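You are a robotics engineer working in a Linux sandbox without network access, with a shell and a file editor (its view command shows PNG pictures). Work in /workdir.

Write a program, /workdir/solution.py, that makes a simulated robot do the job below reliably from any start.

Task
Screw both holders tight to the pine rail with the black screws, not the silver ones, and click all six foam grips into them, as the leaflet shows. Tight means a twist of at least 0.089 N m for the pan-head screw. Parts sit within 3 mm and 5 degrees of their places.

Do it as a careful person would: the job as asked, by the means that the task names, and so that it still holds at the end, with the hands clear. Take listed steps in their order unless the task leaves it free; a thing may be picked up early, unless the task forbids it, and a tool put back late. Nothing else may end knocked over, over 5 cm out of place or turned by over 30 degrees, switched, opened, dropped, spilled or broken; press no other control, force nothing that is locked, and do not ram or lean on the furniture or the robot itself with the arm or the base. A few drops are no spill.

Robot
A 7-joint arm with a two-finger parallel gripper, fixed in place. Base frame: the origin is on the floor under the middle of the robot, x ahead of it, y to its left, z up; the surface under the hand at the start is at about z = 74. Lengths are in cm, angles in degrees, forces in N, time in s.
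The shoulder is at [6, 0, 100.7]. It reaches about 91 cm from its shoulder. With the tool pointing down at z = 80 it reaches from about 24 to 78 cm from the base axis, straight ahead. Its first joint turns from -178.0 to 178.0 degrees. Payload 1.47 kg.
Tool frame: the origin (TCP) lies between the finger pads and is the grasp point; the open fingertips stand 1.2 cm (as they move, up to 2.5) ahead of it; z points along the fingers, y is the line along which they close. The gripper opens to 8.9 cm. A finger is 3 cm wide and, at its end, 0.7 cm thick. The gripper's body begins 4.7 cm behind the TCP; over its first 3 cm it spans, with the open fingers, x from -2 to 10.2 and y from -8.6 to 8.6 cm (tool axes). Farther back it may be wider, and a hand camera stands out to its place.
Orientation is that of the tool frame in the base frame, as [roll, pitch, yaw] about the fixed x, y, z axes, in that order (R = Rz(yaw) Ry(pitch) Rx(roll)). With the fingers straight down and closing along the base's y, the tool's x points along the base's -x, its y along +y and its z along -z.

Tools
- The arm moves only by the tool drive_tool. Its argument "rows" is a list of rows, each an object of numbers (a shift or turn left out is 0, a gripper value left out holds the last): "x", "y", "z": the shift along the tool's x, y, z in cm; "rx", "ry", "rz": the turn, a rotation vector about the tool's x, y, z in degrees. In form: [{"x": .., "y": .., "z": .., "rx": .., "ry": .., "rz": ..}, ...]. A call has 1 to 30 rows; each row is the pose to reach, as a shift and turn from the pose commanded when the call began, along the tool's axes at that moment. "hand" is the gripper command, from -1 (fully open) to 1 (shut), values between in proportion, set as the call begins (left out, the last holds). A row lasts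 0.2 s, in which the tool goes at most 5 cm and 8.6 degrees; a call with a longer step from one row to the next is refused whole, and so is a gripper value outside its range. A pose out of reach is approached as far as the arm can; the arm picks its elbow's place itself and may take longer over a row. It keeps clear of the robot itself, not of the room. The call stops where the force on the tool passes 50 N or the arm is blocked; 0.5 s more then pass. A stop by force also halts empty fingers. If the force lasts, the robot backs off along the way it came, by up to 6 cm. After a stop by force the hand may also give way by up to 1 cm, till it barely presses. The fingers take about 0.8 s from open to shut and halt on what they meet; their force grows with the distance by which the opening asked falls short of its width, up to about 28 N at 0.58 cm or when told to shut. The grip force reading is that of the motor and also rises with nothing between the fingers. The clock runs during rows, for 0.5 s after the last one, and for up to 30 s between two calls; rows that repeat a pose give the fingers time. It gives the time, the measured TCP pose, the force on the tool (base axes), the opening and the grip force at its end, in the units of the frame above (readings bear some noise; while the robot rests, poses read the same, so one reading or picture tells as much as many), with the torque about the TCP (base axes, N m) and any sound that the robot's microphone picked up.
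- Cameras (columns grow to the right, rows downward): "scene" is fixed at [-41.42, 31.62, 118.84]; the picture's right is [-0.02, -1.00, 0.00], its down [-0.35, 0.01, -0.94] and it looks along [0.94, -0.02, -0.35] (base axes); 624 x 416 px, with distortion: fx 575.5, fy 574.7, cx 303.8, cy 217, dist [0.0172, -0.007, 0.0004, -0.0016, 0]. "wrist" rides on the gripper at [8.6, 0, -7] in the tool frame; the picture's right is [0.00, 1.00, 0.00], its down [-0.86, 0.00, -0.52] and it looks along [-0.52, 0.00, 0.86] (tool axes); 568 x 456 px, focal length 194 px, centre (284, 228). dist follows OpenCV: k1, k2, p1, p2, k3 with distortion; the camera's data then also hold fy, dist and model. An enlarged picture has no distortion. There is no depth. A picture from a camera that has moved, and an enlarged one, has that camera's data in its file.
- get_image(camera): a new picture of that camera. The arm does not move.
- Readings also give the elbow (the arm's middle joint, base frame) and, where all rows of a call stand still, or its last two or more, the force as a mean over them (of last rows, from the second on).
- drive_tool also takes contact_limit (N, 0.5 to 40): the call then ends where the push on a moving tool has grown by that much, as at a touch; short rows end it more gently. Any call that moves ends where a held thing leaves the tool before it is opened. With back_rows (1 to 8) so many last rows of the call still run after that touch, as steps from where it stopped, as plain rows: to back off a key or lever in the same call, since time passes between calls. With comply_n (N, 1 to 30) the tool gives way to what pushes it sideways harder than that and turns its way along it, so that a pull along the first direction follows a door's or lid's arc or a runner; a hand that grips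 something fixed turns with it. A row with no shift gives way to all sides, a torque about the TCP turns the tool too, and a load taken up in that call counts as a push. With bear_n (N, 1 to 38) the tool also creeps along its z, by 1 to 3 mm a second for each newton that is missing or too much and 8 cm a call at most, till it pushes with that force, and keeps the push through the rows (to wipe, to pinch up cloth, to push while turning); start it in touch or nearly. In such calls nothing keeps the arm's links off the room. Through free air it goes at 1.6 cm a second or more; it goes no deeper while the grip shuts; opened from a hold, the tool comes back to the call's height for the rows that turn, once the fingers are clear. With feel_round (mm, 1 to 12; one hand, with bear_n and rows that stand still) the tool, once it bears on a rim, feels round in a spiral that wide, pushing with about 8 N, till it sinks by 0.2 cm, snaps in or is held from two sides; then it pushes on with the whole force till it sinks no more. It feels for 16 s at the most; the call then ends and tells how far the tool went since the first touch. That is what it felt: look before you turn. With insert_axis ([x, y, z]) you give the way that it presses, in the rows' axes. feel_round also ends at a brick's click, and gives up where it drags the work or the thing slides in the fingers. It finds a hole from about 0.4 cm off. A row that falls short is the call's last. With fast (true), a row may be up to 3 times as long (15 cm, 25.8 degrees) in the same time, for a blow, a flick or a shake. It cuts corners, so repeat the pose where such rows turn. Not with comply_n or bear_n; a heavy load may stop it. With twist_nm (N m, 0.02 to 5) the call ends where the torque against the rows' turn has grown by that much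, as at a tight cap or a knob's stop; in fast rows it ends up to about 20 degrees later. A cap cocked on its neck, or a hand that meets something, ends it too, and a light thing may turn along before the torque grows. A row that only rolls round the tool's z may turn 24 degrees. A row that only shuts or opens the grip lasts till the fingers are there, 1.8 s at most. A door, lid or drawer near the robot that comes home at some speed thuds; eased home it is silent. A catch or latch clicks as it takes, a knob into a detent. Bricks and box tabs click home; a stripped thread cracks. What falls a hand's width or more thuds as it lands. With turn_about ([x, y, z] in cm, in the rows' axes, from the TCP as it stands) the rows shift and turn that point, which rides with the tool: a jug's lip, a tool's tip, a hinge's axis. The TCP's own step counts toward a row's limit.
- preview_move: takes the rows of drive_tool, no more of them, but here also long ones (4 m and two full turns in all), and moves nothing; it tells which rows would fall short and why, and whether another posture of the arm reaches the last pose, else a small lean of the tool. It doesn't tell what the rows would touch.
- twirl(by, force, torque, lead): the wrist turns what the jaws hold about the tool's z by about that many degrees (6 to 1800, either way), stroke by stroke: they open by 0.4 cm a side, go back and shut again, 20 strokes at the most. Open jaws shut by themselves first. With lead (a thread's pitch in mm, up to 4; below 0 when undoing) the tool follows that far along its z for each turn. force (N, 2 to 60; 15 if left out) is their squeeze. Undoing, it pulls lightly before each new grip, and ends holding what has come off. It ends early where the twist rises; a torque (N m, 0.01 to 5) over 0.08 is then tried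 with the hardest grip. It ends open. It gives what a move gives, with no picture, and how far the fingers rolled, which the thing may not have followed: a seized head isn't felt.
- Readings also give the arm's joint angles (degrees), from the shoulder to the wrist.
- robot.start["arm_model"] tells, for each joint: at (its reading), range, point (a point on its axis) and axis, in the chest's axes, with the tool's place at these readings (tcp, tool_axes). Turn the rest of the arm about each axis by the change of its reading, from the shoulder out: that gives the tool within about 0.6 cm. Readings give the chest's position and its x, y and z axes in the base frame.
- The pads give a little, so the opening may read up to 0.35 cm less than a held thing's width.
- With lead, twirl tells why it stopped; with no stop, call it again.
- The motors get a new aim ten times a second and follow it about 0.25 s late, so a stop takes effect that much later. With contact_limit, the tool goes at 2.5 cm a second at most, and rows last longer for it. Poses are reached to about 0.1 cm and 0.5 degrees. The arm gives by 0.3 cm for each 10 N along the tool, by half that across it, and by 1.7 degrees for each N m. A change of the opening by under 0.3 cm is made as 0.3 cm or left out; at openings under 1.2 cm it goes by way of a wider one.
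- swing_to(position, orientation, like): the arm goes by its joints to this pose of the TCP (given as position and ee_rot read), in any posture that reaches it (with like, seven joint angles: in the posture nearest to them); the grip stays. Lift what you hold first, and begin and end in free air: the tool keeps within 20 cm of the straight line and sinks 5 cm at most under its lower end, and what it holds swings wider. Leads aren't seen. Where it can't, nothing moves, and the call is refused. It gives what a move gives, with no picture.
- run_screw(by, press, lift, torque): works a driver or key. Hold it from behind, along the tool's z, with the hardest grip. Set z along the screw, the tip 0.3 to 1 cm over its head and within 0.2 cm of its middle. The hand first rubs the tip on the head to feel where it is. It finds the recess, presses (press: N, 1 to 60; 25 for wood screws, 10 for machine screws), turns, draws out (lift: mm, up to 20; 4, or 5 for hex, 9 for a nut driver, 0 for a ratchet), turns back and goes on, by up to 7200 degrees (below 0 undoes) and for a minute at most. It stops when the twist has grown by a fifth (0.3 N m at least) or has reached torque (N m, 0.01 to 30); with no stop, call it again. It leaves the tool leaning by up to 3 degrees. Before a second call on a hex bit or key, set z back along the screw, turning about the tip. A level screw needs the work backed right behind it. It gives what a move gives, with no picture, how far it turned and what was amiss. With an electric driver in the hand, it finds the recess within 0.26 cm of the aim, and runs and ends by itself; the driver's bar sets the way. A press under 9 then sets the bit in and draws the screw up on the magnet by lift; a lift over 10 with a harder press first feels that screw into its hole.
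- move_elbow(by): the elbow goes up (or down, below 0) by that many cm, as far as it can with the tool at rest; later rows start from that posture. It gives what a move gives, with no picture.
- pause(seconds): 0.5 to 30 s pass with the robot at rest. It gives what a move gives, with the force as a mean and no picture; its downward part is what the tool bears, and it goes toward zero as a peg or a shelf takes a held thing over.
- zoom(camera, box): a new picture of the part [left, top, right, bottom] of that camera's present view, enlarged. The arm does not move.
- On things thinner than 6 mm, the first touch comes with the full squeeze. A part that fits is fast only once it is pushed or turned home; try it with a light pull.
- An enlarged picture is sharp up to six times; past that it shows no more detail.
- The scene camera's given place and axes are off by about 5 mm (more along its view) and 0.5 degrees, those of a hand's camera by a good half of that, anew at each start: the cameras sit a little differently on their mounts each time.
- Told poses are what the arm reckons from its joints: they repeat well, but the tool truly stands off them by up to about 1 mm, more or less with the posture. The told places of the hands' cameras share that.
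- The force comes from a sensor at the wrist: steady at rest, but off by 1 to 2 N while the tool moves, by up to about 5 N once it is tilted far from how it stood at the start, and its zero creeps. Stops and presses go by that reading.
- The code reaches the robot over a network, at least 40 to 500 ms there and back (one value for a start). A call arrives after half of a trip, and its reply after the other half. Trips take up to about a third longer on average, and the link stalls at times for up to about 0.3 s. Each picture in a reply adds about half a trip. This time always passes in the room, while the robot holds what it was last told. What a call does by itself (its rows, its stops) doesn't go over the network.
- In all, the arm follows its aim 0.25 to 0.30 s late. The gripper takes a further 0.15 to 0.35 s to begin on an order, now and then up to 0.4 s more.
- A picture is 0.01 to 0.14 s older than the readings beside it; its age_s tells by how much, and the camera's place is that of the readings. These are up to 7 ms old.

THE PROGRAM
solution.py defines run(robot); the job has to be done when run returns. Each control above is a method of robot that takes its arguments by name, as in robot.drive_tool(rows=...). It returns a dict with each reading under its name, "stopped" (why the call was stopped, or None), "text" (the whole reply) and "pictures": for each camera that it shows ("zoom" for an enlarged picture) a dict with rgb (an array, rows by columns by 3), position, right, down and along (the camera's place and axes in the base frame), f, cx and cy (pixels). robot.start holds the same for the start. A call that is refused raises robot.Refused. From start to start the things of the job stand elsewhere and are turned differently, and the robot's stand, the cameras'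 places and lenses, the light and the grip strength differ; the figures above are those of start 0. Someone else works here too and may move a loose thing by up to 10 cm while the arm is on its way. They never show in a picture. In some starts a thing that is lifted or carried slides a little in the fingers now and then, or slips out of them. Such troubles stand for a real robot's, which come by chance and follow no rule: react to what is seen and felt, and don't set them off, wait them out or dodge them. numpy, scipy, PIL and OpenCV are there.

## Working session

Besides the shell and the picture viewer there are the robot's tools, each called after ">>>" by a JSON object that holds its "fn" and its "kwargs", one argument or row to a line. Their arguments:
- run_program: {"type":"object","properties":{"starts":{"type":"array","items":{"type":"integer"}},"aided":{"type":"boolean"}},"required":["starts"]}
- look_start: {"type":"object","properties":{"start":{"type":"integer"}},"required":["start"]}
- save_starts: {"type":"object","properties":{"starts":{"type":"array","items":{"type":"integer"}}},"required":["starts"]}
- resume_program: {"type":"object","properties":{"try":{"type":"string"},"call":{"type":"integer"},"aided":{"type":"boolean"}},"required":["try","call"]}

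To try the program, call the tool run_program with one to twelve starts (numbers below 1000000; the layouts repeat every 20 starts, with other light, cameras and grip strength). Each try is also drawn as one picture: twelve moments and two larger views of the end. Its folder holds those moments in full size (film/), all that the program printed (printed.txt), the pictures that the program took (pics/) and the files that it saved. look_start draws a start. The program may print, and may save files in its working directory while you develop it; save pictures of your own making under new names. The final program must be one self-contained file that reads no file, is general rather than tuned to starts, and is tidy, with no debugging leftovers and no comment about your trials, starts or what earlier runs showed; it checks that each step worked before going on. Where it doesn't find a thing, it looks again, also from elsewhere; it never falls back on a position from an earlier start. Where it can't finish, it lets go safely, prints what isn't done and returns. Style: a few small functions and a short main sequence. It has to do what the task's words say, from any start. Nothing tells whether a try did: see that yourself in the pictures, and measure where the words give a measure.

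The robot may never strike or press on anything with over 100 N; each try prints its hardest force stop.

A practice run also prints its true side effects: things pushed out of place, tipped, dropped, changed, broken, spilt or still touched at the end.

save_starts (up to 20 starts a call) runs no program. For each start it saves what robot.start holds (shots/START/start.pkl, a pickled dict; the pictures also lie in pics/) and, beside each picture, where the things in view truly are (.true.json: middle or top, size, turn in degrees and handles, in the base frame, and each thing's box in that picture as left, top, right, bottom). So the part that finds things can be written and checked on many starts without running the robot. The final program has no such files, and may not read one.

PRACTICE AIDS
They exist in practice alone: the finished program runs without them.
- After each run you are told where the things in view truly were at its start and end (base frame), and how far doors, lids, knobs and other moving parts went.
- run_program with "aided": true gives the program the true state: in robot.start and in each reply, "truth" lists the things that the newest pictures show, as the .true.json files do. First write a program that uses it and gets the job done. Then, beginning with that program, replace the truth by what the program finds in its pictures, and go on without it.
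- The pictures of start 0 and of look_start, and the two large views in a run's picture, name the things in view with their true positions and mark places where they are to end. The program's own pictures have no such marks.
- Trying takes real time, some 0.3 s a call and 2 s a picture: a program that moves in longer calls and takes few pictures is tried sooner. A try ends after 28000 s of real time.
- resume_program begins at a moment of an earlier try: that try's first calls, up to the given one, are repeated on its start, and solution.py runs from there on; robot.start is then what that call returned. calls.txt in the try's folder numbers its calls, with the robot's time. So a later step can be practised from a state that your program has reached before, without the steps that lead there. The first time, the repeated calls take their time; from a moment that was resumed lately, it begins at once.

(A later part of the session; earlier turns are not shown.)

```bash
cd /workdir && cat src/g_bench.py src/h_handling.py
```

```text
# ---------------------------------------------------------------- the bench

ASKEW = (1, 1, 0.5, 15, 15, 15)


class Bench:
    """What is known of the workplace, and how the arm gets round it and looks at it."""

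    def __init__(self, arm):
        self.arm, self.rail = arm, None
        self.leaflet = self.stand = self.arrival = None
        self.held = self.grasp = self.span = None
        self.loose, self.fitted, self.mistakes = [], [], []
        self.snaps, self.efforts = {}, {}  # for each pocket: the snaps heard before it was filled, and the force it took

    def things(self, without=None):
        things = [(RAIL + STATION, self.rail), (SHEET, self.rail @ NEXT_LEAFLET @ SHEET_LEAN)]
        things += [(UNSEEN, self.rail)] if self.stand is None else [(SHEET, self.leaflet), (TOOL_BLOCK, self.stand)]
        return things + [(part.shape, part.pose) for part in self.loose + self.fitted if part not in (self.held, without)]

    def space(self, width=None, without=None, load=True):
        things = self.things(without) + [(JIG + [BENCH_TOP], self.rail)]
        points = apply(inverse(self.grasp), cloud(self.held.shape)) if self.held and load else np.zeros((0, 3))
        return Space(self.arm.chain, things, width or self.arm.width, points)

    def plan(self, space, goals):
        """The first of the goals that can be reached, its posture, and the routes there: direct, or else by way of HOME."""
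        arm, home = self.arm, self.rail @ HOME
        for stops, first, goal in itertools.product(([], [home]), (arm.joints, arm.chain.posture(arm.pose)), goals):
            poses = [arm.pose, *stops, goal]
            postures = [first] + [space.posture(pose) for pose in poses[1:]]
            if all(joints is not None for joints in postures):
                routes = [space.route(*leg) for leg in zip(poses, postures, poses[1:], postures[1:])]
                if all(routes):
                    return goal, postures[-1], routes
        return None

    def travel(self, *goals):
        """Go round all things to the first of the goals that is free, and return it."""
        arm, space = self.arm, self.space()
        arm.bend_elbow()
        plan = self.plan(space, goals)
        if not plan:
            raise Trouble('the hand finds no free way')
        goal, joints, routes = plan
        self.arrival, wary = None, {'contact_limit': 6} if self.held else {}
        for route in routes:
            for leg, options in ((route[:1], {}), (route[1:-1], {}), (route[-1:], wary)):
                stopped = (len(leg) > 1 or norm(leg[0] - arm.pose) > 0.1) and arm.move(*leg, step=3.5, rest=1, **options)
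                if stopped:
                    raise Trouble(stopped)
        if not self.held and abs(arm.joints - joints).max() > 12 and space.room(goal) > 2.5:
            arm.swing(goal, joints)
        DEBUG('travel', arm, goal, joints)
        self.arrival = goal
        return goal

    def back_out(self):
        """Leave a tight place: go up, and over to where the last journey ended; each time a little higher."""
        arm = self.arm
        arrival = arm.pose if self.arrival is None else self.arrival
        self.arrival = raised(arrival, max(2, arm.pose[2, 3] - arrival[2, 3]))
        arm.move(raised(arm.pose, self.arrival[2, 3] - arm.pose[2, 3]), self.arrival, step=1.5)

    def find_rail(self):
        arm = self.arm
        shoulder, height = arm.chain.points[0] * (1, 1, 0), BENCH_HEIGHT + 38
        arm.move(raised(arm.pose, max(height - arm.pose[2, 3], 0)))
        for yaw in yaw_of(origin(arm.pose) - shoulder) + np.array([-10, -45, 25, -80, 60, -25]):
            pose = hand_at(shoulder + 45 * heading(yaw) + height * Z, yaw, 15)
            arm.swing(pose, arm.chain.posture(pose))
            rail, match = find_jig(arm.look())
            if match > 0.45:
                arm.move(rail @ hand_at((0, -8, 35), 90, 15), rest=1)
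                self.rail, match = find_jig(arm.look())
                if match > 0.45 and self.calibrate():
                    return
        raise Trouble('the rail is not in sight')

    def calibrate(self):
        """Find the camera's true mount and the rail's exact place, from its holes seen from several sides."""
        sights, space = [], self.space()
        for point, yaw, lean, numbers in SIGHTINGS:
            pose = self.rail @ hand_at(point, yaw, lean)
            if space.allows(pose):
                self.travel(pose)
                for hole in (HOLES[number] for number in numbers):
                    view = self.arm.look(apply(self.rail, hole), 2.5)
                    off, match = slide_outline(view, PILOT_HOLE, self.rail @ shift(hole), 1.6, 1)
                    sights += [(hole, view, view.pixels(apply(self.rail, hole) + off))] * int(match > 0.6)
                if len(sights) < 3:
                    return False

        def misses(values):
            rail = self.rail @ level(values[6:9], values[9])
            return np.concatenate([values[:6] * 0.02, values[8:9] * 0.5] + [
                (View(view.picture, values[:6], view.tool, view.width).pixels(apply(rail, hole)) - pixel)
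                * norm(apply(rail, hole) - view.eye) / view.f for hole, view, pixel in sights])

        best = least_squares(misses, np.zeros(10), loss='soft_l1', f_scale=0.02)
        DEBUG('calibrated', len(sights), best.x, abs(best.fun).max())
        if len(sights) < 9 or np.median(abs(best.fun)) > 0.04:
            return False
        self.arm.mount, self.rail = best.x[:6], self.rail @ level(best.x[6:9], best.x[9])
        return True

    def viewpoints(self, point, distance, yaws=()):
        """Tool poses that show a point well clear of the fingers, from as nearly above as may be."""
        bearing = yaw_of(point - self.arm.chain.points[0])
        return [hand_at(point, yaw, lean, (8.6 - 0.19 * far, 0, 0.98 * far - 7))
                for lean in (11, 22, 33, 44, 55) for far in (distance, distance + 6, distance + 14)
                for yaw in (*yaws, bearing, bearing - 35, bearing + 35)]

    def find(self, kind, views, known):
        """The likeliest things of a kind that are still to be fitted: on the bench or, if dropped, on the rail."""
        fixed = [(RAIL + STATION[:2] + JIG[kind is Screw:], self.rail), (SHEET, self.rail @ NEXT_LEAFLET @ SHEET_LEAN)]
        seen = search(views, (self.rail @ shift((-3.5, 5.5, 0)), 54.5, 32.2), kind, known + fixed)
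        if self.stand is not None:
            holes = [(SCREW_HEAD, self.rail @ shift(hole)) for hole in HOLES]
            seen += search(views, (raised(self.rail, RAIL_TOP), 24, 4.45), kind, known + holes)
        seen.sort(key=lambda found: 0.25 * sum(gap(found[0].pose, pose) < 1.5 for pose in self.mistakes) - found[1])
        DEBUG('scores', kind.name, np.array([score for _, score in seen[:kind.count + 2]]))
        return [part for part, _ in seen[:kind.count - sum(type(part) is kind for part in self.fitted)]]

    def survey(self, aside=0):
        """Look over the whole bench and list the loose things on it."""
        views, wide = [], []
        for x, y in [(x, -13) for x in (36, 17, -2, -22, -43)] + [(x, 12) for x in (-43, -22, -2, 17, 36)]:
            point = apply(self.rail, (x + aside, y + aside, 0))
            self.travel(*self.viewpoints(point, 41))
            views.append(self.arm.look(point, 21))
            wide += [self.arm.look(point, 60)] if x > 0 else []
        known, found = [(part.shape, part.pose) for part in self.fitted], {}
        for kind in (Leaflet, Driver, Holder, Foam, Screw):
            found[kind] = self.find(kind, views + wide * (kind is Driver), known)
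            known += [(kind.shape + TOOL_BLOCK * (kind is Driver), part.pose) for part in found[kind]]
        DEBUG('survey', self, found, views + wide)
        if self.stand is None:
            if not (found[Leaflet] and found[Driver]):
                raise Trouble('the leaflet or the screwdriver is not in sight')
            self.leaflet, self.stand = found[Leaflet][0].pose, found[Driver][0].pose
        self.loose = found[Driver] + found[Holder] + found[Foam] + found[Screw]

    def fit(self, part, views, guesses, slack, reach, least=0.4):
        """Bring a part's pose up to date from the views. Returns the share of its outline seen, or 0 if under `least`."""
        others = self.things(part)[2:] + [(RAIL, self.rail)] * int(part.pose[2, 3] < BENCH_HEIGHT + 3)
        if self.held not in (None, part):
            others.append((self.held.shape, self.arm.pose @ inverse(self.grasp)))
        pose, share = max((part.fit(views, guess, slack, reach, others) for guess in guesses), key=lambda fit: fit[1])
        DEBUG('fit', self, part, pose, share, views)
        if share < least:
            return 0
        part.pose = pose
        return share

    def two_views(self, part):
        """Close views of a part from its two sides."""
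        point, space, views, yaw = apply(part.pose, part.middle), self.space(), [], facing(self.arm.pose)
        yaw += wrap(part.yaw() - yaw, 180)
        poses = self.viewpoints(point, 17 + part.radius, (yaw, yaw + 180))
        pairs = ([pose @ shift(side * Y) for side in (-base, base)] for base in (10, 4) for pose in poses)
        for pose in next((pair for pair in pairs if all(space.allows(pose, 1, 2) for pose in pair)), []):
            self.travel(pose)
            views.append(self.arm.look(point, part.radius + 0.5))
        if not views:
            raise Trouble(f'there is no room to look at a {part.name}')
        return views

    def floor(self, part):
        """The height of the bench, the jig or the rail under a part."""
        point = apply(inverse(self.rail) @ part.pose, part.middle)
        tops = [piece[-1, 2] for piece in JIG + RAIL if (abs(point - piece.mean(0)) < np.ptp(piece, axis=0) / 2)[:2].all()]
        return self.rail[2, 3] + max(tops, default=0)

    @contextlib.contextmanager
    def trusting(self, part):
        """After trouble with a part, what is seen at its place counts for less."""
        self.mistakes.append(part.pose)
        yield
        self.mistakes.pop()

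    def inspect(self, part):
        """Look closely at a loose part. Returns whether it is seen to lie flat in the usual way, and which way round."""
        with self.trusting(part):
            views, floor, reach = self.two_views(part), self.floor(part), min(0.2 * part.radius, 1.5)
            flat = self.fit(part, views, part.guesses(floor), part.loose, reach, 0.2)
            askew = flat < 0.7 and self.fit(part, views, part.guesses(floor, part.tilts), ASKEW, reach, 1.25 * flat)
            if max(flat, askew) < 0.4 or not part.has_its_colour(views):
                raise Trouble(f'a {part.name} is not where it was seen')
        return part.orient(views) and not askew and abs(part.pose[2, 2] - part.rests[0][2, 2]) < 0.1


# ---------------------------------------------------------------- handling

LEAST_SQUEEZE = 0.7  # N


def nearest(bench, kind, place):
    parts = [part for part in bench.loose if type(part) is kind]
    if not parts:
        raise Trouble(f'no loose {kind.name} is in sight')
    return min(parts, key=lambda part: gap(part.pose, place))


def lower(arm, goal, force=3.0, beyond=0.0):
    """Come straight down to a pose, gently. Returns how far above it the hand has stopped."""
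    for height, step in ((0.5, 0.4), (-beyond, 0.08)):
        if arm.pose[2, 3] > goal[2, 3] + height + 0.1 and arm.move(raised(goal, height), step=step, contact_limit=force):
            break
    return arm.pose[2, 3] - goal[2, 3]


def hovers(arm, space, part, pose):
    """Poses above a grasp from which nothing hides the part."""
    eye = apply(pose @ inverse(arm.camera.tool), arm.camera.eye)
    heights = part.hover + np.array([0, 2, 5, 9])
    return [raised(pose, height) for height in heights if space.in_sight(apply(part.pose, part.middle), eye + height * Z)]


def grip_part(arm, part, width, firmness=1.0):
    """Shut the fingers on a hard part. Squeeze a soft one a little; while it jitters in them, anew and harder."""
    arm.grip(width - firmness * part.squash if part.squash else 0)
    if arm.stopped and firmness < 1:
        arm.grip(width + 1)
        grip_part(arm, part, width, firmness + 0.15)


def single_out(arm, screw, opening):
    """While the fingers have closed on two screws side by side, edge toward the head of the one and try again."""
    way = heading(facing(arm.pose))
    for _ in range(8):
        if arm.width < 1.15:
            return
        arm.grip(opening)
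        arm.move(shift(np.copysign(0.25, way @ axis(screw.pose, Z)) * way) @ arm.pose, contact_limit=3)
        arm.grip(0)


def pick(bench, part, grasp, width, opening, firmness=1.0):
    """Take a part, the tool at `grasp` in the part's frame, after a last look from just above."""
    arm, planned = bench.arm, part.pose
    arm.grip(opening)
    bench.travel(*hovers(arm, bench.space(opening, part), part, planned @ grasp))
    if not bench.fit(part, [arm.look(apply(planned, part.middle), part.radius)], [planned], part.lying, 0.5, 0.22):
        raise Trouble(f'a {part.name} has been moved')
    arm.move(raised(part.pose @ grasp, part.hover - 0.3), step=1.5)
    above = lower(arm, part.pose @ grasp, 2.5, 0.15 * isinstance(part, Screw))
    DEBUG('lowered', above)
    if above > 0.3:
        raise Trouble(f'the fingers met something beside a {part.name}')
    grip_part(arm, part, width, firmness)
    if isinstance(part, Screw) and width < 1:
        single_out(arm, part, opening)
    off = origin(inverse(part.pose @ grasp) @ arm.pose) * (1, 0, 1)
    bench.held, bench.grasp, bench.span = part, grasp @ shift(off), width
    check_grip(bench)
    arm.move(raised(arm.pose, 8 if isinstance(part, Driver) else 2), step=0.7)
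    check_grip(bench)


def ways_down(bench, part, grasp):
    """Poses, at or just over its usual rest, in which a part held at `grasp` leaves the hand clear of the bench top."""
    space = Space(bench.arm.chain, [([BENCH_TOP], np.eye(4))], 4)
    rests = [getattr(part, 'on_its_side', part.rests[0]) @ spin for spin in part.spins]
    steep = [rest for rest in rests if (rest @ grasp)[2, 2] + abs((rest @ grasp)[2, 1]) / 2 < -0.45]
    return [raised(rest, max(-space.room(rest @ grasp), 0)) for rest in steep if space.room(rest @ grasp) > -1.2]


def take(bench, part):
    """Take a part in the plainest way that has room, keeps it in sight and, if may be, lets it be laid down as usual."""
    arm, spaces = bench.arm, {}

    def cost(way):
        return way[0] + abs(wrap(facing(way[1]) - yaw_of(origin(way[1]) - arm.chain.points[0]))) / 150

    ways = sorted(part.grasps(bench.floor(part)), key=cost)
    with bench.trusting(part):
        for spare, anyhow, (_, pose, width, opening) in itertools.product((0, -0.2, -0.5), (False, True), ways):
            space = spaces[opening] = spaces.get(opening) or bench.space(opening, part)
            grasp = inverse(part.pose) @ pose
            if space.allows(pose, spare, 8) and (anyhow or ways_down(bench, part, grasp)):
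                if bench.plan(bench.space(opening), hovers(arm, space, part, pose)):
                    DEBUG('take', part.name, _, spare, anyhow, width, opening, axis(inverse(bench.rail) @ pose, Z))
                    return pick(bench, part, grasp, width, opening)
        raise Trouble(f'there is no room to take a {part.name}')


def check_grip(bench):
    if abs(bench.arm.width - bench.span) > 0.5 + bench.held.squash or bench.arm.squeeze < LEAST_SQUEEZE:
        raise Trouble(f'the {bench.held.name} is not in the fingers as it should be')


def look_in_hand(bench, least=0.4):
    """See how the held part sits in the fingers now."""
    arm, part = bench.arm, bench.held
    check_grip(bench)
    part.pose = arm.pose @ inverse(bench.grasp)
    view = arm.look(apply(part.pose, part.middle), part.radius)
    if not any(bench.fit(part, [view], [part.pose], part.gripped, reach, least) for reach in (0.6, 2)):
        raise Trouble(f'the {part.name} has shifted in the fingers')
    bench.grasp = inverse(part.pose) @ arm.pose


def carry(bench, places, offset):
    """Bring the held part to an offset (in the rail's axes) from the first of the places that has room; return that."""
    space = bench.space(bench.span + 0.6, load=False)
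    places = [place for headroom in (15, 9, 3) for place in places if space.allows(place @ bench.grasp, -0.1, headroom)]
    goals = [shift(axis(bench.rail, offset)) @ place @ bench.grasp for place in places]
    goal = bench.travel(*goals)
    return next(place for place, other in zip(places, goals) if other is goal)


def handy(bench, places):
    """The places, sorted by how little the wrist has to turn to bring the held part there."""
    def spin(place):
        joints = bench.arm.chain.posture(place @ bench.grasp)
        return 999 if joints is None else abs(joints - bench.arm.joints).max()
    return sorted(places, key=spin)


def release(bench, play=1.0):
    arm, part = bench.arm, bench.held
    part.pose = arm.pose @ inverse(bench.grasp)
    arm.grip(bench.span + play)
    if arm.squeeze > 2:
        arm.grip(arm.width + 1.5)
    bench.held = None
    arm.move(raised(arm.pose, part.hover + 1), step=1)


def resting_places(bench, points):
    """Poses for the held part at these points: first those where its fitting grasp has room, last those as it is held."""
    part = bench.held
    spots = [bench.rail @ level(point, yaw) for point in points for yaw in (180, 0, 200, -20, 220, -40, 165, 15, 270, 90)]
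    rests = ways_down(bench, part, bench.grasp)
    if rests and hasattr(part, 'fitting'):
        empty, hand = bench.space(part.fitting[1], load=False), raised(part.rests[0] @ part.fitting[0], 1.2)
        yield from (spot @ rest for spot in spots if empty.allows(spot @ hand, 1) for rest in rests)
    yield from (spot @ rest for spot in spots for rest in rests)
    held = turn(turn_of(bench.arm.pose @ inverse(bench.grasp)))
    lowest = min(apply(held, cloud(part.shape))[:, 2].min(), apply(held @ bench.grasp, cloud(hand_shape(1)))[:, 2].min())
    yield from (spot @ raised(held, -lowest) for spot in spots)


def lay_out(bench, near):
    """Lay the held part on a free spot before the rail."""
    space = bench.space(bench.span + 1)
    points = sorted(itertools.product(range(-28, 25, 4), (-14, -18, -11, -22), (0,)),
                    key=lambda point: norm(apply(bench.rail, point) - origin(near)) + 3 * abs(point[1] + 14))
    points = [point for point in points if norm(apply(bench.rail, point) - origin(bench.held.pose)) > 3.5]
    free = (place for place in resting_places(bench, points) if space.allows(raised(place @ bench.grasp, 1.5), 1))
    place = carry(bench, list(itertools.islice(free, 8)), 3 * Z)
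    lower(bench.arm, place @ bench.grasp, 2.0, 0.1)
    release(bench)


def take_for_fitting(bench, kind, place):
    """Take a screw or a foam grip from behind; lay it out anew till the hand has room for that."""
    part = nearest(bench, kind, place)
    grasp, opening = part.fitting
    for _ in range(5):
        known = bench.inspect(part)
        x, y, _ = apply(inverse(bench.rail), origin(part.pose))
        space = bench.space(opening, part)
        for spin in part.spins if known and abs(x) < 30 and y < -8 else ():
            if space.allows(raised(part.pose @ spin @ grasp, 0.5), 0.3):
                return pick(bench, part, spin @ grasp, part.holds[0].width, opening, 0.58)  # squashed foam would wedge
        take(bench, part)
        lay_out(bench, place)
    raise Trouble(f'a {part.name} does not stay as it is laid')
```

```bash
cd /workdir && cat src/f_kinds.py src/b_shapes.py; cat dev/rs.py dev/mk.sh dev/final.sh
```

```text
# ---------------------------------------------------------------- the things of the job

# How a thing shows from above: low in `tone` by `contrast` at all `heights`, in a stencil of `frames` at one of the `yaws`.
Looks = namedtuple('Looks', 'tone contrast heights step frames yaws match')
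# Where the fingers may close on a thing, along which axis, how wide it is there, and how awkward that is.
Hold = namedtuple('Hold', 'point across width cost')
SQUARE = [turn(angle * Z) for angle in (0, 180, 90, 270)]


class Thing:
    """A thing, where it was last seen.

    `rests` are its poses on a level surface, in a frame under its middle, the usual one first; `spins` leave it the same.
    `loose`, `lying` and `gripped` tell how far its pose may be off (see fit_outline) when it is seen from afar, from
    close by and in the fingers.
    """
    rests, spins, middle, tone = [np.eye(4)], SQUARE[:2], np.zeros(3), staticmethod(View.woodiness)
    depth, hover, squash = 1.5, 3.5, 0.0
    leans, twists, slides = (0, 15, -15, 30, -30, 42, -38, 52, 60), (0, -15, 15, -30, 30, -42, 42), (0, -1.1, 1.1)
    yaws, asides, tilts = (0, 180), (0,), (25 * X, -25 * X, 25 * Y, -25 * Y)

    def __init__(self, pose):
        self.pose, self.driven = pose, False

    def yaw(self):
        return yaw_of(axis(self.pose @ inverse(self.rests[0]), X))

    def guesses(self, floor, tilts=(0 * X,)):
        """How it may lie on a surface at this height; with `tilts`, propped up on an edge."""
        point = [*apply(self.pose, self.middle)[:2], floor]
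        return [level(point, self.yaw() + yaw) @ shift((0, aside, norm(tilt) / 60)) @ turn(tilt) @ rest
                for yaw, aside, tilt, rest in itertools.product(self.yaws, self.asides, tilts, self.rests)]

    def has_its_colour(self, views):
        return True

    def orient(self, views):
        """Settle what the outline leaves open; False if the views do not tell."""
        return True

    def fit(self, views, guess, slack, reach, others):
        return fit_outline(views, self.shape, guess, np.array(slack), reach, self.tone, others)

    def grasps(self, floor):
        """Ways to take it where it lies: their cost, the tool's pose, the width and the opening."""
        for hold, side in itertools.product(self.holds, (-90, 90)):
            point, across = apply(self.pose, hold.point), axis(self.pose, hold.across)
            for lean, twist, slide in itertools.product(self.leans, self.twists, self.slides):
                pose = hand_at(point, yaw_of(across) + side + twist, lean, (slide, 0, self.depth))
                lift = max(floor + 0.4 - apply(pose, [(-1.2, 0, 2.2), (1.2, 0, 2.2)])[:, 2].min(), 0)
                cost = hold.cost + abs(lean) / 20 + abs(twist) / 8 + abs(slide) / 2 + lift
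                if abs(across[2]) < 0.7 and lift < 2.3 - self.depth:
                    for play in (1.6, 0.7):
                        yield cost - play, raised(pose, lift), hold.width, hold.width + play + abs(twist) / 20


class Leaflet(Thing):
    name, count, shape, rests = 'leaflet', 1, SHEET, [SHEET_LEAN]
    looks = Looks(View.paper_edges, 0.25, (0,), 0.4, ((21, 0.5, 1), (22, 0.6, 0)), range(-90, 90), 0.5)


class Driver(Thing):
    name, count, shape, rests = 'screwdriver', 1, DRIVER, [shift(DRIVER_REST * Z)]
    looks = Looks(View.dullness, 0.4, (12.6, 22.4), 0.25, ((2.2, 2.2, 1), (3, 3, -0.5)), range(-42, 43, 6), 0.25)
    middle, radius, hover, tone = 16 * Z, 9, 7, staticmethod(View.dullness)
    loose, lying, gripped = (1, 1, .01, .3, .3, 8), (.03, .1, .1, 0, 0, 0), (.5, .02, .5, .3, 3, 0)
    spins, on_its_side = SQUARE, shift((-13, 0, 2.6)) @ turn(90 * Y)

    def guesses(self, floor, tilts=()):
        return [self.pose]

    def fit(self, views, guess, slack, reach, others):
        about = shift(self.middle)
        pose, share = fit_outline(views, [HANDLE[0] - self.middle], guess @ about, np.array(slack), reach, self.tone)
        return pose @ inverse(about), share

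    def grasps(self, floor):
        for spin, lean in itertools.product(self.spins, (-46, -52)):
            pose = self.pose @ spin @ hand_at(17.5 * Z, 0, lean, (0, 0, 0.7))
            yield abs(wrap(yaw_of(axis(pose, Z)) - yaw_of(origin(pose)))) / 10 - lean / 10, pose, 4.1, 6.2


class Socket(Thing):
    looks = Looks(View.specks, 0.35, (0,), 0.1, ((0.4, 0.4, 1), (0.7, 0.7, 0), (2, 2, -1)), (0,), 0.1)


class Holder(Thing):
    name, count, shape, middle, radius = 'holder', 2, HOLDER, 1.5 * Z, 12
    rests, tilts = [np.eye(4), shift((0, 1.5, 1.7)) @ turn(90 * X)], (20 * X, -20 * X, 12 * Y, -12 * Y)
    looks = Looks(View.woodiness, 0.6, (0.2,), 0.3,
                  ((10.3, 1.6, 1), (10.6, 1.9, 0), (11.6, 2.9, -0.6)), range(0, 180, 2), 0.4)
    loose, lying, gripped = (1, 1, .01, .1, .1, 4), (.5, .5, 0, 0, 0, 2), (.5, .01, .02, .1, .3, .3)
    set_down, seated = (.3, .3, .3, 2, 2, 1), (.15, .15, 0, 0, 0, .1)
    holds = [Hold((x, 0, 4.6), *way) for way in ((Y, 3.4, 0), (X, 2.9, 5)) for x in (-2.6, 2.6)]
    twists, slides = (0,), (0,)


class Foam(Thing):
    name, count, shape, radius = 'foam grip', 6, FOAM, 3.6
    rests = [shift(1.3 * Z) @ turn(90 * Y), shift(1.4 * Z) @ turn(90 * Y) @ turn(90 * Z), shift(2.1 * Z)]
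    yaws = (0, 45, 90, 135, 180)
    looks = Looks(View.woodiness, 0.45, (0.3, 2.4), 0.2,
                  ((2, 1.3, 1), (2.3, 1.6, 0), (3, 2.3, -0.7)), range(0, 180, 6), 0.35)
    loose, lying, gripped = (1, 1, .05, .5, .5, 15), (.5, .5, .02, 0, 0, 8), (.15, .05, .3, .5, 3, .5)
    holds, squash = [Hold((0, 0, 0), *way) for way in ((Y, 2.8, 0), (X, 2.6, 0), (Z, 4.2, 1.5))], 0.8
    # The grasp from behind that leaves its foot free, with the opening for it.
    fitting = inverse(rests[0]) @ hand_at((0.9, 0, 0.1), 180, 62, (-1.5, 0, 2.5)), 4.2

    def orient(self, views):
        poses = [self.pose @ quarter @ turn(half * X) for quarter in SQUARE[::2] for half in (0, 180)]
        DEBUG('notch', np.array([notch_match(views, pose) for pose in poses]))
        best = max(poses, key=lambda pose: notch_match(views, pose))
        if notch_match(views, best) > 0.25:
            self.pose = best
        return self.pose is best


class Screw(Thing):
    name, count, shape, radius = 'screw', 4, SCREW, 2.2
    rests = [shift((0.6, 0, 0.47)) @ turn(81 * Y), shift(0.2 * Z) @ turn(180 * Y), shift(SCREW_TIP * Z)]
    looks = Looks(View.specks, 0.35, (0.35,), 0.125,
                  ((0.9, 0.25, 1), (1.3, 0.6, 0), (1.8, 0.9, -1)), range(0, 180, 15), 0.25)
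    yaws, asides, tilts = range(0, 360, 60), (0, -0.45, 0.45), (-21 * Y, 31 * Y)
    spins, middle, depth, hover = SQUARE, -0.6 * Z, 2.13, 1.6
    loose, lying, gripped = (.5, .5, .05, .5, .5, 20), (.5, .5, .01, 0, 0, 15), (.02, .03, .25, 3, 1.5, 0)
    holds = [Hold(0 * Z, Y, 0.9, 0), Hold(-1.1 * Z, Y, 0.6, 4), Hold(-1.1 * Z, X, 0.6, 4), Hold(-0.8 * Z, Z, 2, 3)]
    fitting = inverse(rests[0]) @ hand_at(origin(rests[0]), 180, 62, (-1.13, 0, 2.13)), 2.4

    def has_its_colour(self, views):
        """Whether its shank is black, and not silver."""
        shank = apply(self.pose, [np.linspace(0 * Z, -1.5 * Z)])
        return any(np.median(sample(view.grey(), view.pixels(shank))) < 0.4 * np.percentile(view.grey(), 90)
                   for view in views)

    def orient(self, views):
        shank = axis(self.pose, Z)
        self.pose = level(origin(self.pose), yaw_of(shank)) @ turn(np.degrees(np.arccos(np.clip(shank[2], -1, 1))) * Y)
        return True


def search(views, area, kind, known):
    """What the views seem to show of this kind on an area (its pose and half sizes), with how well it matches."""
    looks = kind.looks
    points = np.float32(grid(*area, looks.step))
    total = count = np.zeros(points.shape[:2])
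    for view in views:
        shown, tone = view.clear(known), looks.tone(view)
        layers = [view.pixels(points + height * Z) for height in looks.heights]
        seen = np.min([sample(shown, pixels) for pixels in layers], 0)
        tones = np.max([sample(tone, pixels) for pixels in layers], 0)
        if seen.any():
            total = total + seen * np.clip((np.percentile(tones[seen > 0], 65) - tones) / looks.contrast, 0, 1)
            count = count + seen
    plan = np.float32(total / np.maximum(count, 1))
    scores = np.array([cv2.filter2D(plan, -1, stencil(yaw, looks.step, looks.frames), borderType=cv2.BORDER_CONSTANT)
                       for yaw in looks.yaws])
    best, found = scores.max(0), []
    while best.max() > looks.match:
        row, column = np.unravel_index(best.argmax(), best.shape)
        spot = level(points[row, column], yaw_of(axis(area[0], X)) + looks.yaws[scores[:, row, column].argmax()])
        found.append((kind(spot @ kind.rests[0]), best.max()))
        length, width, _ = looks.frames[0]
        best[(abs(apply(inverse(spot), points)[..., :2]) < (length + width + .6, 1.5 * width + .6)).all(2)] = 0
    return found


# ---------------------------------------------------------------- shapes, as lists of convex pieces

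# The rail's frame: x along it to the right, y away from the robot, z up from the bench top.
BENCH_HEIGHT, RAIL_TOP, SEAT = 74.0, 3.8, 3.5
HOLDER_AT, HOLE_AT, SLOT_AT = (-11.5, 11.5), (-9.3, 9.3), (-5.2, 0.0, 5.2)
HOLES = [np.array([holder + hole, 0, SEAT]) for holder in HOLDER_AT for hole in HOLE_AT]
JIG = [box((-26.2, 26.2), (-6.5, 6.5), (0, .6))] + [box((s * 19, s * 26.2), (-6.5, 6.5), (0, 1.7)) for s in (-1, 1)]
RAIL = [box((-24, 24), (-4.45, 4.45), (0, RAIL_TOP))]
# What stands round the jig: the bench top, the carton, the screw block, the wall and the next workplace.
BENCH_TOP = box((-58, 52), (-27, 38), (-10, -.3))
STATION = [box((-42.2, -31.7), (-22, -14), (0, 1.6)), box((26.8, 40.2), (-16.9, -13.1), (0, 2.2)),
           box((52.8, 70), (-90, 90), (-10, 90)), box((-99, -59), (-24, 3), (0, 5))]
# Where things may stand before the bench has been looked over.
UNSEEN = [box((-58, 52), (-27, 38), (0, 6.5)), box((-58, 52), (12, 38), (0, 27)), box((27.5, 52), (-27, 38), (0, 23))]
# Where the hand goes to look at the rail's holes: point, yaw, lean, and the holes' numbers.
SIGHTINGS = [((0, -8, 24), 90, 15, (0, 1, 2, 3)), ((-14, 0, 13), 180, 0, (0,)), ((4.5, 0, 11), 180, 0, (1, 2)),
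             ((-3, 0, 14), 180, -20, (1, 2)), ((6, -2, 12), 165, 35, (1, 2)), ((-6, -2, 12), 15, 35, (1, 2)),
             ((-4.5, 0, 11), 0, 0, (1, 2)), ((3, 0, 14), 0, -20, (1, 2)), ((13, 0, 13), 0, 0, (3,))]
HOME, NEXT_LEAFLET = hand_at((0, -12, 26), 90, 15), shift((-51, 20, 0))
# A leaflet's origin is the middle of its lower edge; its sheet leans back along y.
SHEET, SHEET_LEAN = [box((-21, 21), (0, 29.7), (-5, 0))], turn(62 * X)
# A holder's origin is under its middle.
HOLDER_TOP, TAB, SLOT_FLOOR, FOAM_TOP = 6.0, 0.4, 1.7, 5.9
HOLDER = [box((-10.4, 10.4), (-1.7, 1.7), (0, TAB)), box((-7.45, 7.45), (-1.7, 1.7), (0, SLOT_FLOOR))] + [
    box((side * a, side * b), (-1.7, 1.7), (0, HOLDER_TOP))
    for side in (-1, 1) for a, b in ((1.15, 4.05), (6.35, 7.45))]
SUNK_HOLDER = [np.maximum(piece, (-99, -99, RAIL_TOP - SEAT)) for piece in HOLDER]
# A foam grip's origin is its middle; z points to the notch, y runs along the notch.
FOAM = [prism([(side * x, z) for side in (-1, 1) for x, z in ((1.15, -2.1), (1.3, -1.95), (1.3, 2.1))], (-1.4, 1.4))]
# A screw's origin is the middle of its head; z points away from the tip.
SCREW_TIP = 1.78
SCREW = [lathe((.45, -.19), (.45, .1), (.36, .2)), lathe((.235, -.19), (.235, -1.66), (.16, -SCREW_TIP))]
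PILOT_HOLE, SCREW_HEAD = [lathe((.278, 0))], [lathe((.29, .2)), lathe((.365, .2))]
# The driver's origin is the tip of its bit; z points up the handle.
HANDLE = [np.array([16.6 * Z + corner * ((1.55, 1.55, 4.9) + 0.5 * way / norm(way))
                    for corner in box(*[(-1, 1)] * 3) for way in box(*[(0, 1)] * 3)[1:]])]
BIT = [lathe((.05, .06), (.25, .7), (.29, 1.1), (.29, 1.5))]
DRIVER = HANDLE + BIT + [lathe((.33, 1.5), (.33, 8.6)), lathe((.8, 8.6), (3.2, 9.7), (3.2, 10.7))]
# Its block, in the frame of the driver as it stands in the block's socket.
DRIVER_REST, BLOCK_TOP = 0.6, 6.4
TOOL_BLOCK, SOCKET = [box((-5.25, 5.25), (-3.5, 3.5), (-DRIVER_REST, BLOCK_TOP))], [lathe((.56, BLOCK_TOP))]


def fingertip(width):
    """How far the fingertips stand ahead of the TCP at an opening."""
    return np.interp(width, (0, 2.8, 4, 6, 7.5, 8.87), (2.5, 2.52, 2.44, 2.12, 1.72, 1.2))


def hand_shape(width):
    inner, tip = width / 2, fingertip(width)
    pieces = [prism(((-2.2, -4.7), (2.2, -4.7), (3.7, -15), (-3.7, -15)), (-5.1, 5.1))]
    for side in (-1, 1):
        plate = ((-1.5, tip - 3.8), (1.5, tip - 3.8), (1.5, tip - .2), (1.3, tip), (-1.3, tip), (-1.5, tip - .2))
        knuckle = box((-.7, .7), (inner * .77 + 5.3,), (tip - 6.2, tip - 7.2))
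        pieces += [piece * (1, side, 1) for piece in (
            prism(plate, (inner, inner + .7)),
            box((-.75, .75), (inner + .7, inner + 1.4), (tip - 3.8, tip - .8)),
            box((-1.3, 1.3), (inner + .2, inner + 1.7), (tip - 3.8, tip - 7)),
            np.vstack([knuckle, box((-.8, .8), (inner + 1.5,), (tip - 3.9, tip - 7.2))]))]
    return pieces


# The camera and the socket on the other side of the hand, which the camera does not see.
HAND_BACK = [prism(((7.6, -8), (9.6, -6.5), (10.9, -8.7), (3.7, -15)), (-1.6, 1.6)),
             box((-5.6, -3), (-1.7, 1.7), (-12, -8.2))]


def cloud(shape):
    """Points on the edges and diagonals of a shape's pieces."""
    pairs = np.array([pair for piece in shape for pair in itertools.combinations(piece[::len(piece) // 14 + 1], 2)])
    return np.vstack(shape + [pairs[:, 0] * part + pairs[:, 1] * (1 - part) for part in (.25, .5, .75)])


# rs.py RUN/pkl 'code' [RUN/pkl 'code' ...] builds a resume program
import sys, re
out = "QUIET = ['hole', 'scores', 'notch', 'lowered', 'ease', 'pressing', 'slide', 'fit', 'inhand', 'entry', 'touch', 'top', 'socket']\nCASES = []\n"
for f, code in zip(sys.argv[1::2], sys.argv[2::2]):
    run, name = f.split('/'); n = int(re.sub(r'\D', '', name))
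    t = [float(l.split()[2]) for l in open(f'/workdir/runs/{run}/trace.txt') if int(l.split()[0]) <= n][-1]
    out += f"CASES.append(({t}, '/workdir/runs/{f}.pkl', {code!r}))\n"; print(run, n, t)
out += """def run(robot):
    _, f, code = min(CASES, key=lambda c: abs(c[0] - robot.start['time_s']))
    b = restore(robot, f); a = b.arm
    exec(code, dict(globals(), b=b, a=a))
"""
import glob
open('/workdir/solution.py', 'w').write(''.join(open(f).read() for f in sorted(glob.glob('/workdir/src/*.py')) + ['/workdir/dev/dbg.py']) + out)
#!/bin/bash
cd /workdir && cat src/*.py dev/dbg.py tmp/quiet.py $1 > solution.py && cd tmp && python -c "
import sys; sys.path.insert(0,'/workdir'); import solution"
#!/bin/bash
cd /workdir && cat src/*.py | grep -v "^ *DEBUG(" > solution.py && cd tmp && python -c "
import sys; sys.path.insert(0,'/workdir'); import solution" && cd .. && wc solution.py && awk 'length>125' solution.py | wc -l; python dev/lint.py | grep -v "^unused \(has_its\|orient\|guesses\|fit \|grasps\)"
```

```bash
cd /workdir && ls runs/128_start213 | head -40; ls runs/127_start213; cat runs/127_start213/printed.txt | head -30; sed -n 480,575p runs/127_start213/calls.txt | cut -c1-220; cat dev/dbg.py | head -150
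```

```text
calls.txt
film
film.png
fit0079_0.jpg
fit0079_0.pkl
fit0079_1.jpg
fit0079_1.pkl
fit0082_0.jpg
fit0082_0.pkl
fit0090_0.jpg
fit0090_0.pkl
fit0103_0.jpg
fit0103_0.pkl
fit0103_1.jpg
fit0103_1.pkl
fit0110_0.jpg
fit0110_0.pkl
fit0110_1.jpg
fit0110_1.pkl
fit0113_0.jpg
fit0113_0.pkl
fit0121_0.jpg
fit0121_0.pkl
fit0136_0.jpg
fit0136_0.pkl
fit0136_1.jpg
fit0136_1.pkl
fit0143_0.jpg
fit0143_0.pkl
fit0143_1.jpg
fit0143_1.pkl
fit0146_0.jpg
fit0146_0.pkl
fit0156_0.jpg
fit0156_0.pkl
fit0157_0.jpg
fit0157_0.pkl
fit0175_0.jpg
fit0175_0.pkl
fit0175_1.jpg
calls.txt
film
film.png
pics
printed.txt
solution.py
Trouble: stopped in row 10: the held thing left the tool; the commanded pose is now the measured one.
Trouble: the hand finds no free way.
Trouble: the hand finds no free way.
Trouble: the hand finds no free way.
Trouble: the hand finds no free way.
Trouble: the hand finds no free way.
Trouble: the hand finds no free way.
Trouble: the hand finds no free way.
Trouble: the hand finds no free way.
Trouble: the hand finds no free way.
Trouble: the hand finds no free way.
Trouble: the hand finds no free way.
Trouble: the hand finds no free way.
Not done: put driver back
Not done: fit foam 0 -5.2
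Not done: fit foam 0 0.0
Not done: fit foam 0 5.2
Not done: fit foam 1 -5.2
Not done: fit foam 1 0.0
Not done: fit foam 1 5.2
Not done: secure foams
480 756.8 s zoom
481 759.1 s drive_tool
482 760.1 s drive_tool
483 762.0 s drive_tool
484 764.8 s drive_tool
485 767.6 s drive_tool
486 770.5 s drive_tool
487 773.3 s drive_tool
488 776.1 s drive_tool
489 778.9 s drive_tool
490 780.4 s drive_tool
491 781.9 s drive_tool
492 783.4 s drive_tool
493 784.8 s drive_tool
494 786.2 s drive_tool
495 787.4 s drive_tool
496 794.1 s drive_tool
497 800.8 s drive_tool
498 802.8 s drive_tool
499 802.9 s zoom
500 804.0 s drive_tool
501 804.1 s zoom
502 806.3 s drive_tool
503 806.4 s zoom
504 806.6 s zoom
505 808.7 s drive_tool
506 809.7 s drive_tool
507 811.7 s drive_tool
508 814.5 s drive_tool
509 817.4 s drive_tool
510 820.2 s drive_tool
511 823.0 s drive_tool
512 825.8 s drive_tool
513 828.6 s drive_tool
514 830.1 s drive_tool
515 831.5 s drive_tool
516 832.9 s drive_tool
517 834.3 s drive_tool
518 835.8 s drive_tool
519 837.2 s drive_tool
520 838.4 s drive_tool
521 845.1 s drive_tool
522 851.6 s drive_tool
523 852.6 s drive_tool
524 852.7 s zoom
525 853.8 s drive_tool
526 853.9 s zoom
527 856.1 s drive_tool
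528 856.2 s zoom
529 856.4 s zoom
530 858.5 s drive_tool
531 859.5 s drive_tool
532 861.6 s drive_tool
533 864.5 s drive_tool
534 867.3 s drive_tool
535 870.1 s drive_tool
536 872.9 s drive_tool
537 875.8 s drive_tool
538 878.6 s drive_tool
539 881.4 s drive_tool
540 882.8 s drive_tool
541 884.3 s drive_tool
542 885.7 s drive_tool
543 887.1 s drive_tool
544 888.5 s drive_tool
545 890.0 s drive_tool
546 891.4 s drive_tool
547 892.8 s drive_tool
548 895.0 s drive_tool
549 896.6 s drive_tool
550 898.0 s drive_tool
551 899.7 s drive_tool
552 901.1 s drive_tool
553 902.8 s drive_tool
554 904.2 s drive_tool
555 905.8 s drive_tool
556 907.3 s drive_tool
557 908.9 s drive_tool
558 910.3 s drive_tool
559 911.9 s drive_tool
560 913.3 s drive_tool
561 915.0 s drive_tool
562 916.5 s drive_tool
563 918.1 s drive_tool
564 919.5 s drive_tool
565 921.2 s drive_tool
566 922.6 s drive_tool
567 924.2 s drive_tool
568 925.6 s drive_tool
569 927.3 s drive_tool
570 929.1 s drive_tool
571 930.5 s drive_tool
572 935.7 s drive_tool
573 936.7 s drive_tool
574 938.6 s drive_tool
575 940.6 s drive_tool


import pickle, time, os
np.set_printoptions(precision=2, suppress=True, linewidth=170)
TRACE = open('trace.txt', 'w', buffering=1)
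class Spy:
    seen = {}
    def __init__(s, robot): s.r, s.start, s.Refused, s.calls, s.truth, s.t = robot, robot.start, robot.Refused, 0, robot.start.get('truth', []), 0
    def __getattr__(s, name):
        def call(**k):
            s.calls += 1
            rep = getattr(s.r, name)(**k)
            if rep.get('pictures'): s.truth = rep.get('truth', []); s.seen = dict(s.seen); s.seen[s.calls] = s.truth; s.seen = {k: v for k, v in s.seen.items() if k > s.calls - 45}
            s.t = rep.get('time_s', s.t)
            if 'position' in rep: TRACE.write(f"{s.calls} {name[:5]} {s.t} n{len(k.get('rows', []))} h{k.get('hand', '')!s:.5} c{k.get('contact_limit', '')} p{rep['position']} F{rep['force']} w{rep['gripper_width']} f{rep['finger_force']} {(rep.get('stopped') or '')[:50]}\n")
            for l in rep.get('text', '').split('\n'):
                if l.startswith('heard') and 'heard' not in QUIET: print('   ', s.calls, l)
            if rep.get('stopped') and not (k.get('contact_limit') and 'push' in rep['stopped'] + 'push' and 'left' not in rep['stopped']): print('   ', s.calls, 'STOPPED', rep['stopped'][:150])
            return rep
        return call
_init, _note = Arm.__init__, Arm.note
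def _i(s, robot): _init(s, robot if isinstance(robot, Spy) else Spy(robot))
def _n(s, reply):
    s.rep = reply
    return _note(s, reply)
Arm.__init__, Arm.note = _i, _n
_look = Arm.look
def _l(s, *a):
    s.last = _look(s, *a)
    return s.last
Arm.look = _l
def brief(s, tag=''):
    r = s.rep
    print(tag, r['time_s'], origin(s.pose), 'F', s.force, 'T', r['wrist_torque'], 'w', r['gripper_width'], r['finger_force'], 'q', np.round(r['joint angles']).astype(int))
Arm.brief = brief
def keep(name, view):
    pickle.dump(dict(picture=view.picture, tool=view.tool, width=view.width, eye=view.eye, axes=view.axes), open(name + '.pkl', 'wb'))
    return view
def truth(a, name=None):
    t = a.robot.get_image(camera='wrist').get('truth', [])
    return [x for x in t if name is None or name in x['name']]
def scene_zoom(a, point, k=6):
    v = View(a.robot.get_image(camera='scene')['pictures']['scene'], np.zeros(6), a.pose, a.width)
    size = np.array([624, 416]); h = size / k / 2
    m = np.clip(v.pixels(np.array(point)), h, size - h)
    a.robot.zoom(camera='scene', box=np.r_[m - h, m + h].round().astype(int).tolist())
def overlay(name, view, *items):
    im = np.ascontiguousarray((255 * (view.rgb / 255.) ** .6).astype(np.uint8))
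    for k, (shape, pose) in enumerate(items):
        for p in np.round(outline(view, shape, pose, np.ones(im.shape[:2], np.uint8))[1]).astype(int):
            cv2.circle(im, tuple(p.tolist()), 1, [(255, 0, 0), (0, 255, 0), (0, 128, 255)][k % 3], -1)
    cv2.imwrite(name + '.jpg', im[..., ::-1])
TRUE = dict(Holder=('three-s', 3), Foam=('foam', 0), Screw=('pan-head', -.79), Driver=('electric cross screwdriver', 15.3), Leaflet=('leaflet', 0))
def true_error(bench, part, pose):
    name, z = TRUE[type(part).__name__]
    c = apply(pose, z * Z)
    ts = [t for t in bench.arm.robot.truth if t['name'].startswith(name) and 'yaw' in t]
    if not ts: return ''
    t = min(ts, key=lambda t: norm(t['centre'] - c))
    return f"err {axis(inverse(bench.rail), c - t['centre'])} tilt {t['tilt']} yaw {wrap(t['yaw'] - yaw_of(axis(bench.rail, X)), 180):.0f}"
def state(bench):
    d = {k: v for k, v in vars(bench).items() if k not in ('arm', 'loose', 'fitted', 'held')}
    st = {k: bench.arm.robot.start[k] for k in ('arm_model', 'chest position')}
    return dict(d=d, st=st, mount=bench.arm.mount, held=bench.loose.index(bench.held) if bench.held in bench.loose else None,
                **{k: [(type(p).__name__, vars(p)) for p in getattr(bench, k)] for k in ('loose', 'fitted')})
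def restore(robot, file):
    s = pickle.load(open(file, 'rb')); s = s[3 if len(s) > 3 else 1] if isinstance(s, tuple) else s
    st = dict(robot.drive_tool(rows=[{}])); st.update(s['st']); st['pictures'] = robot.get_image(camera='wrist')['pictures']
    robot.start = st
    b = Bench(Arm(robot)); b.arm.mount = s['mount']; vars(b).update(s['d'])
    for k in ('loose', 'fitted'):
        for n, v in s[k]:
            p = globals()[n](v['pose']); vars(p).update(v); getattr(b, k).append(p)
    b.held = None if s['held'] is None else b.loose[s['held']]
    return b
def DEBUG(tag, *a):
    if tag == 'travel':
        arm, goal, q = a
        if abs(arm.joints - q).max() > 50 or gap(arm.pose, goal) > .4: print('  travel off', arm.robot.calls, round(gap(arm.pose, goal), 2), arm.joints.round(), q.round())
    elif tag == 'survey':
        b, found, views = a
        if b.stand is not None or 1: pickle.dump(([(v.picture, v.tool, v.width) for v in views], state(b), b.arm.robot.seen), open(f'survey{b.arm.robot.calls:04d}.pkl', 'wb')); b.arm.robot.seen = {}
        print('survey', b.arm.robot.calls, *[k.name[:6] + ' ' + ' '.join('%d,%d' % tuple(origin(inverse(b.rail) @ p.pose)[:2].round()) for p in v) + ';' for k, v in found.items()])
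    elif tag == 'fit':
        b, part, pose, share, views = a
        n = b.arm.robot.calls
        for k, v in enumerate(views):
            overlay(f'fit{n:04d}_{k}', v, (part.shape, part.pose), (part.shape, pose))
            if KEEP: keep(f'fit{n:04d}_{k}', v)
        if KEEP: pickle.dump((type(part).__name__, part.pose, pose, state(b)), open(f'pose{n:04d}.pkl', 'wb'))
        d = inverse(part.pose) @ pose
        if 'fit' not in QUIET or share < .5: print('  fit', n, part.name[:6], len(views) if b.held is not part else 'H', round(share, 2), origin(d), turn_of(d).round(), true_error(b, part, pose))
    elif tag == 'stage':
        b = a[0]
        print('STAGE', *a[1:], 'call', b.arm.robot.calls, 'time', b.arm.robot.t, 'cpu', round(time.process_time()))
        pickle.dump(state(b), open(f'stage{b.arm.robot.calls}.pkl', 'wb'))
    elif tag == 'tip':
        b, place = a
        p = b.arm.pose @ inverse(b.grasp)
        overlay(f'tip{b.arm.robot.calls:04d}', keep(f'tip{b.arm.robot.calls:04d}', b.arm.look(origin(p) + Z, 3)), (BIT, p), (SCREW, place))
    elif tag == 'slide':
        b, shape, pose, off, match = a
        n = b.arm.robot.calls; name = ('tip' if shape is BIT else 'head' if shape is SCREW_HEAD else 'hole') + f'{n:04d}'
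        overlay(name, b.arm.last, (shape, pose), (shape, shift(off) @ pose))
        if KEEP: keep(name, b.arm.last); pickle.dump(pose, open('p' + name + '.pkl', 'wb'))
        if 'slide' not in QUIET or match < .33 or norm(off) > .25: print(' ', name, off[:2], round(match, 2))
    elif tag == 'inhand':
        b, place = a
        print('  inhand', true_error(b, b.held, b.arm.pose @ inverse(b.grasp)), b.span)
    elif tag == 'foam':
        b, place = a
        overlay(f'foam{b.arm.robot.calls:04d}', b.arm.look(origin(place) + 2 * Z, 4), (FOAM, place))
        print('  foam', true_error(b, Foam(place), place))
    elif tag not in QUIET: print(' ', tag, *[np.round(x, 2) if isinstance(x, (float, np.floating)) else x for x in a])
QUIET = ['hole']
KEEP = True
SCORES = []
def tr(b, *names):
    T = truth(b.arm)
    for t in T:
        if any(t['name'].startswith(n) for n in names) and 'centre' in t: print('   T', t['name'][:8], apply(inverse(b.rail), t['centre']), t.get('yaw'), t.get('tilt'))
```

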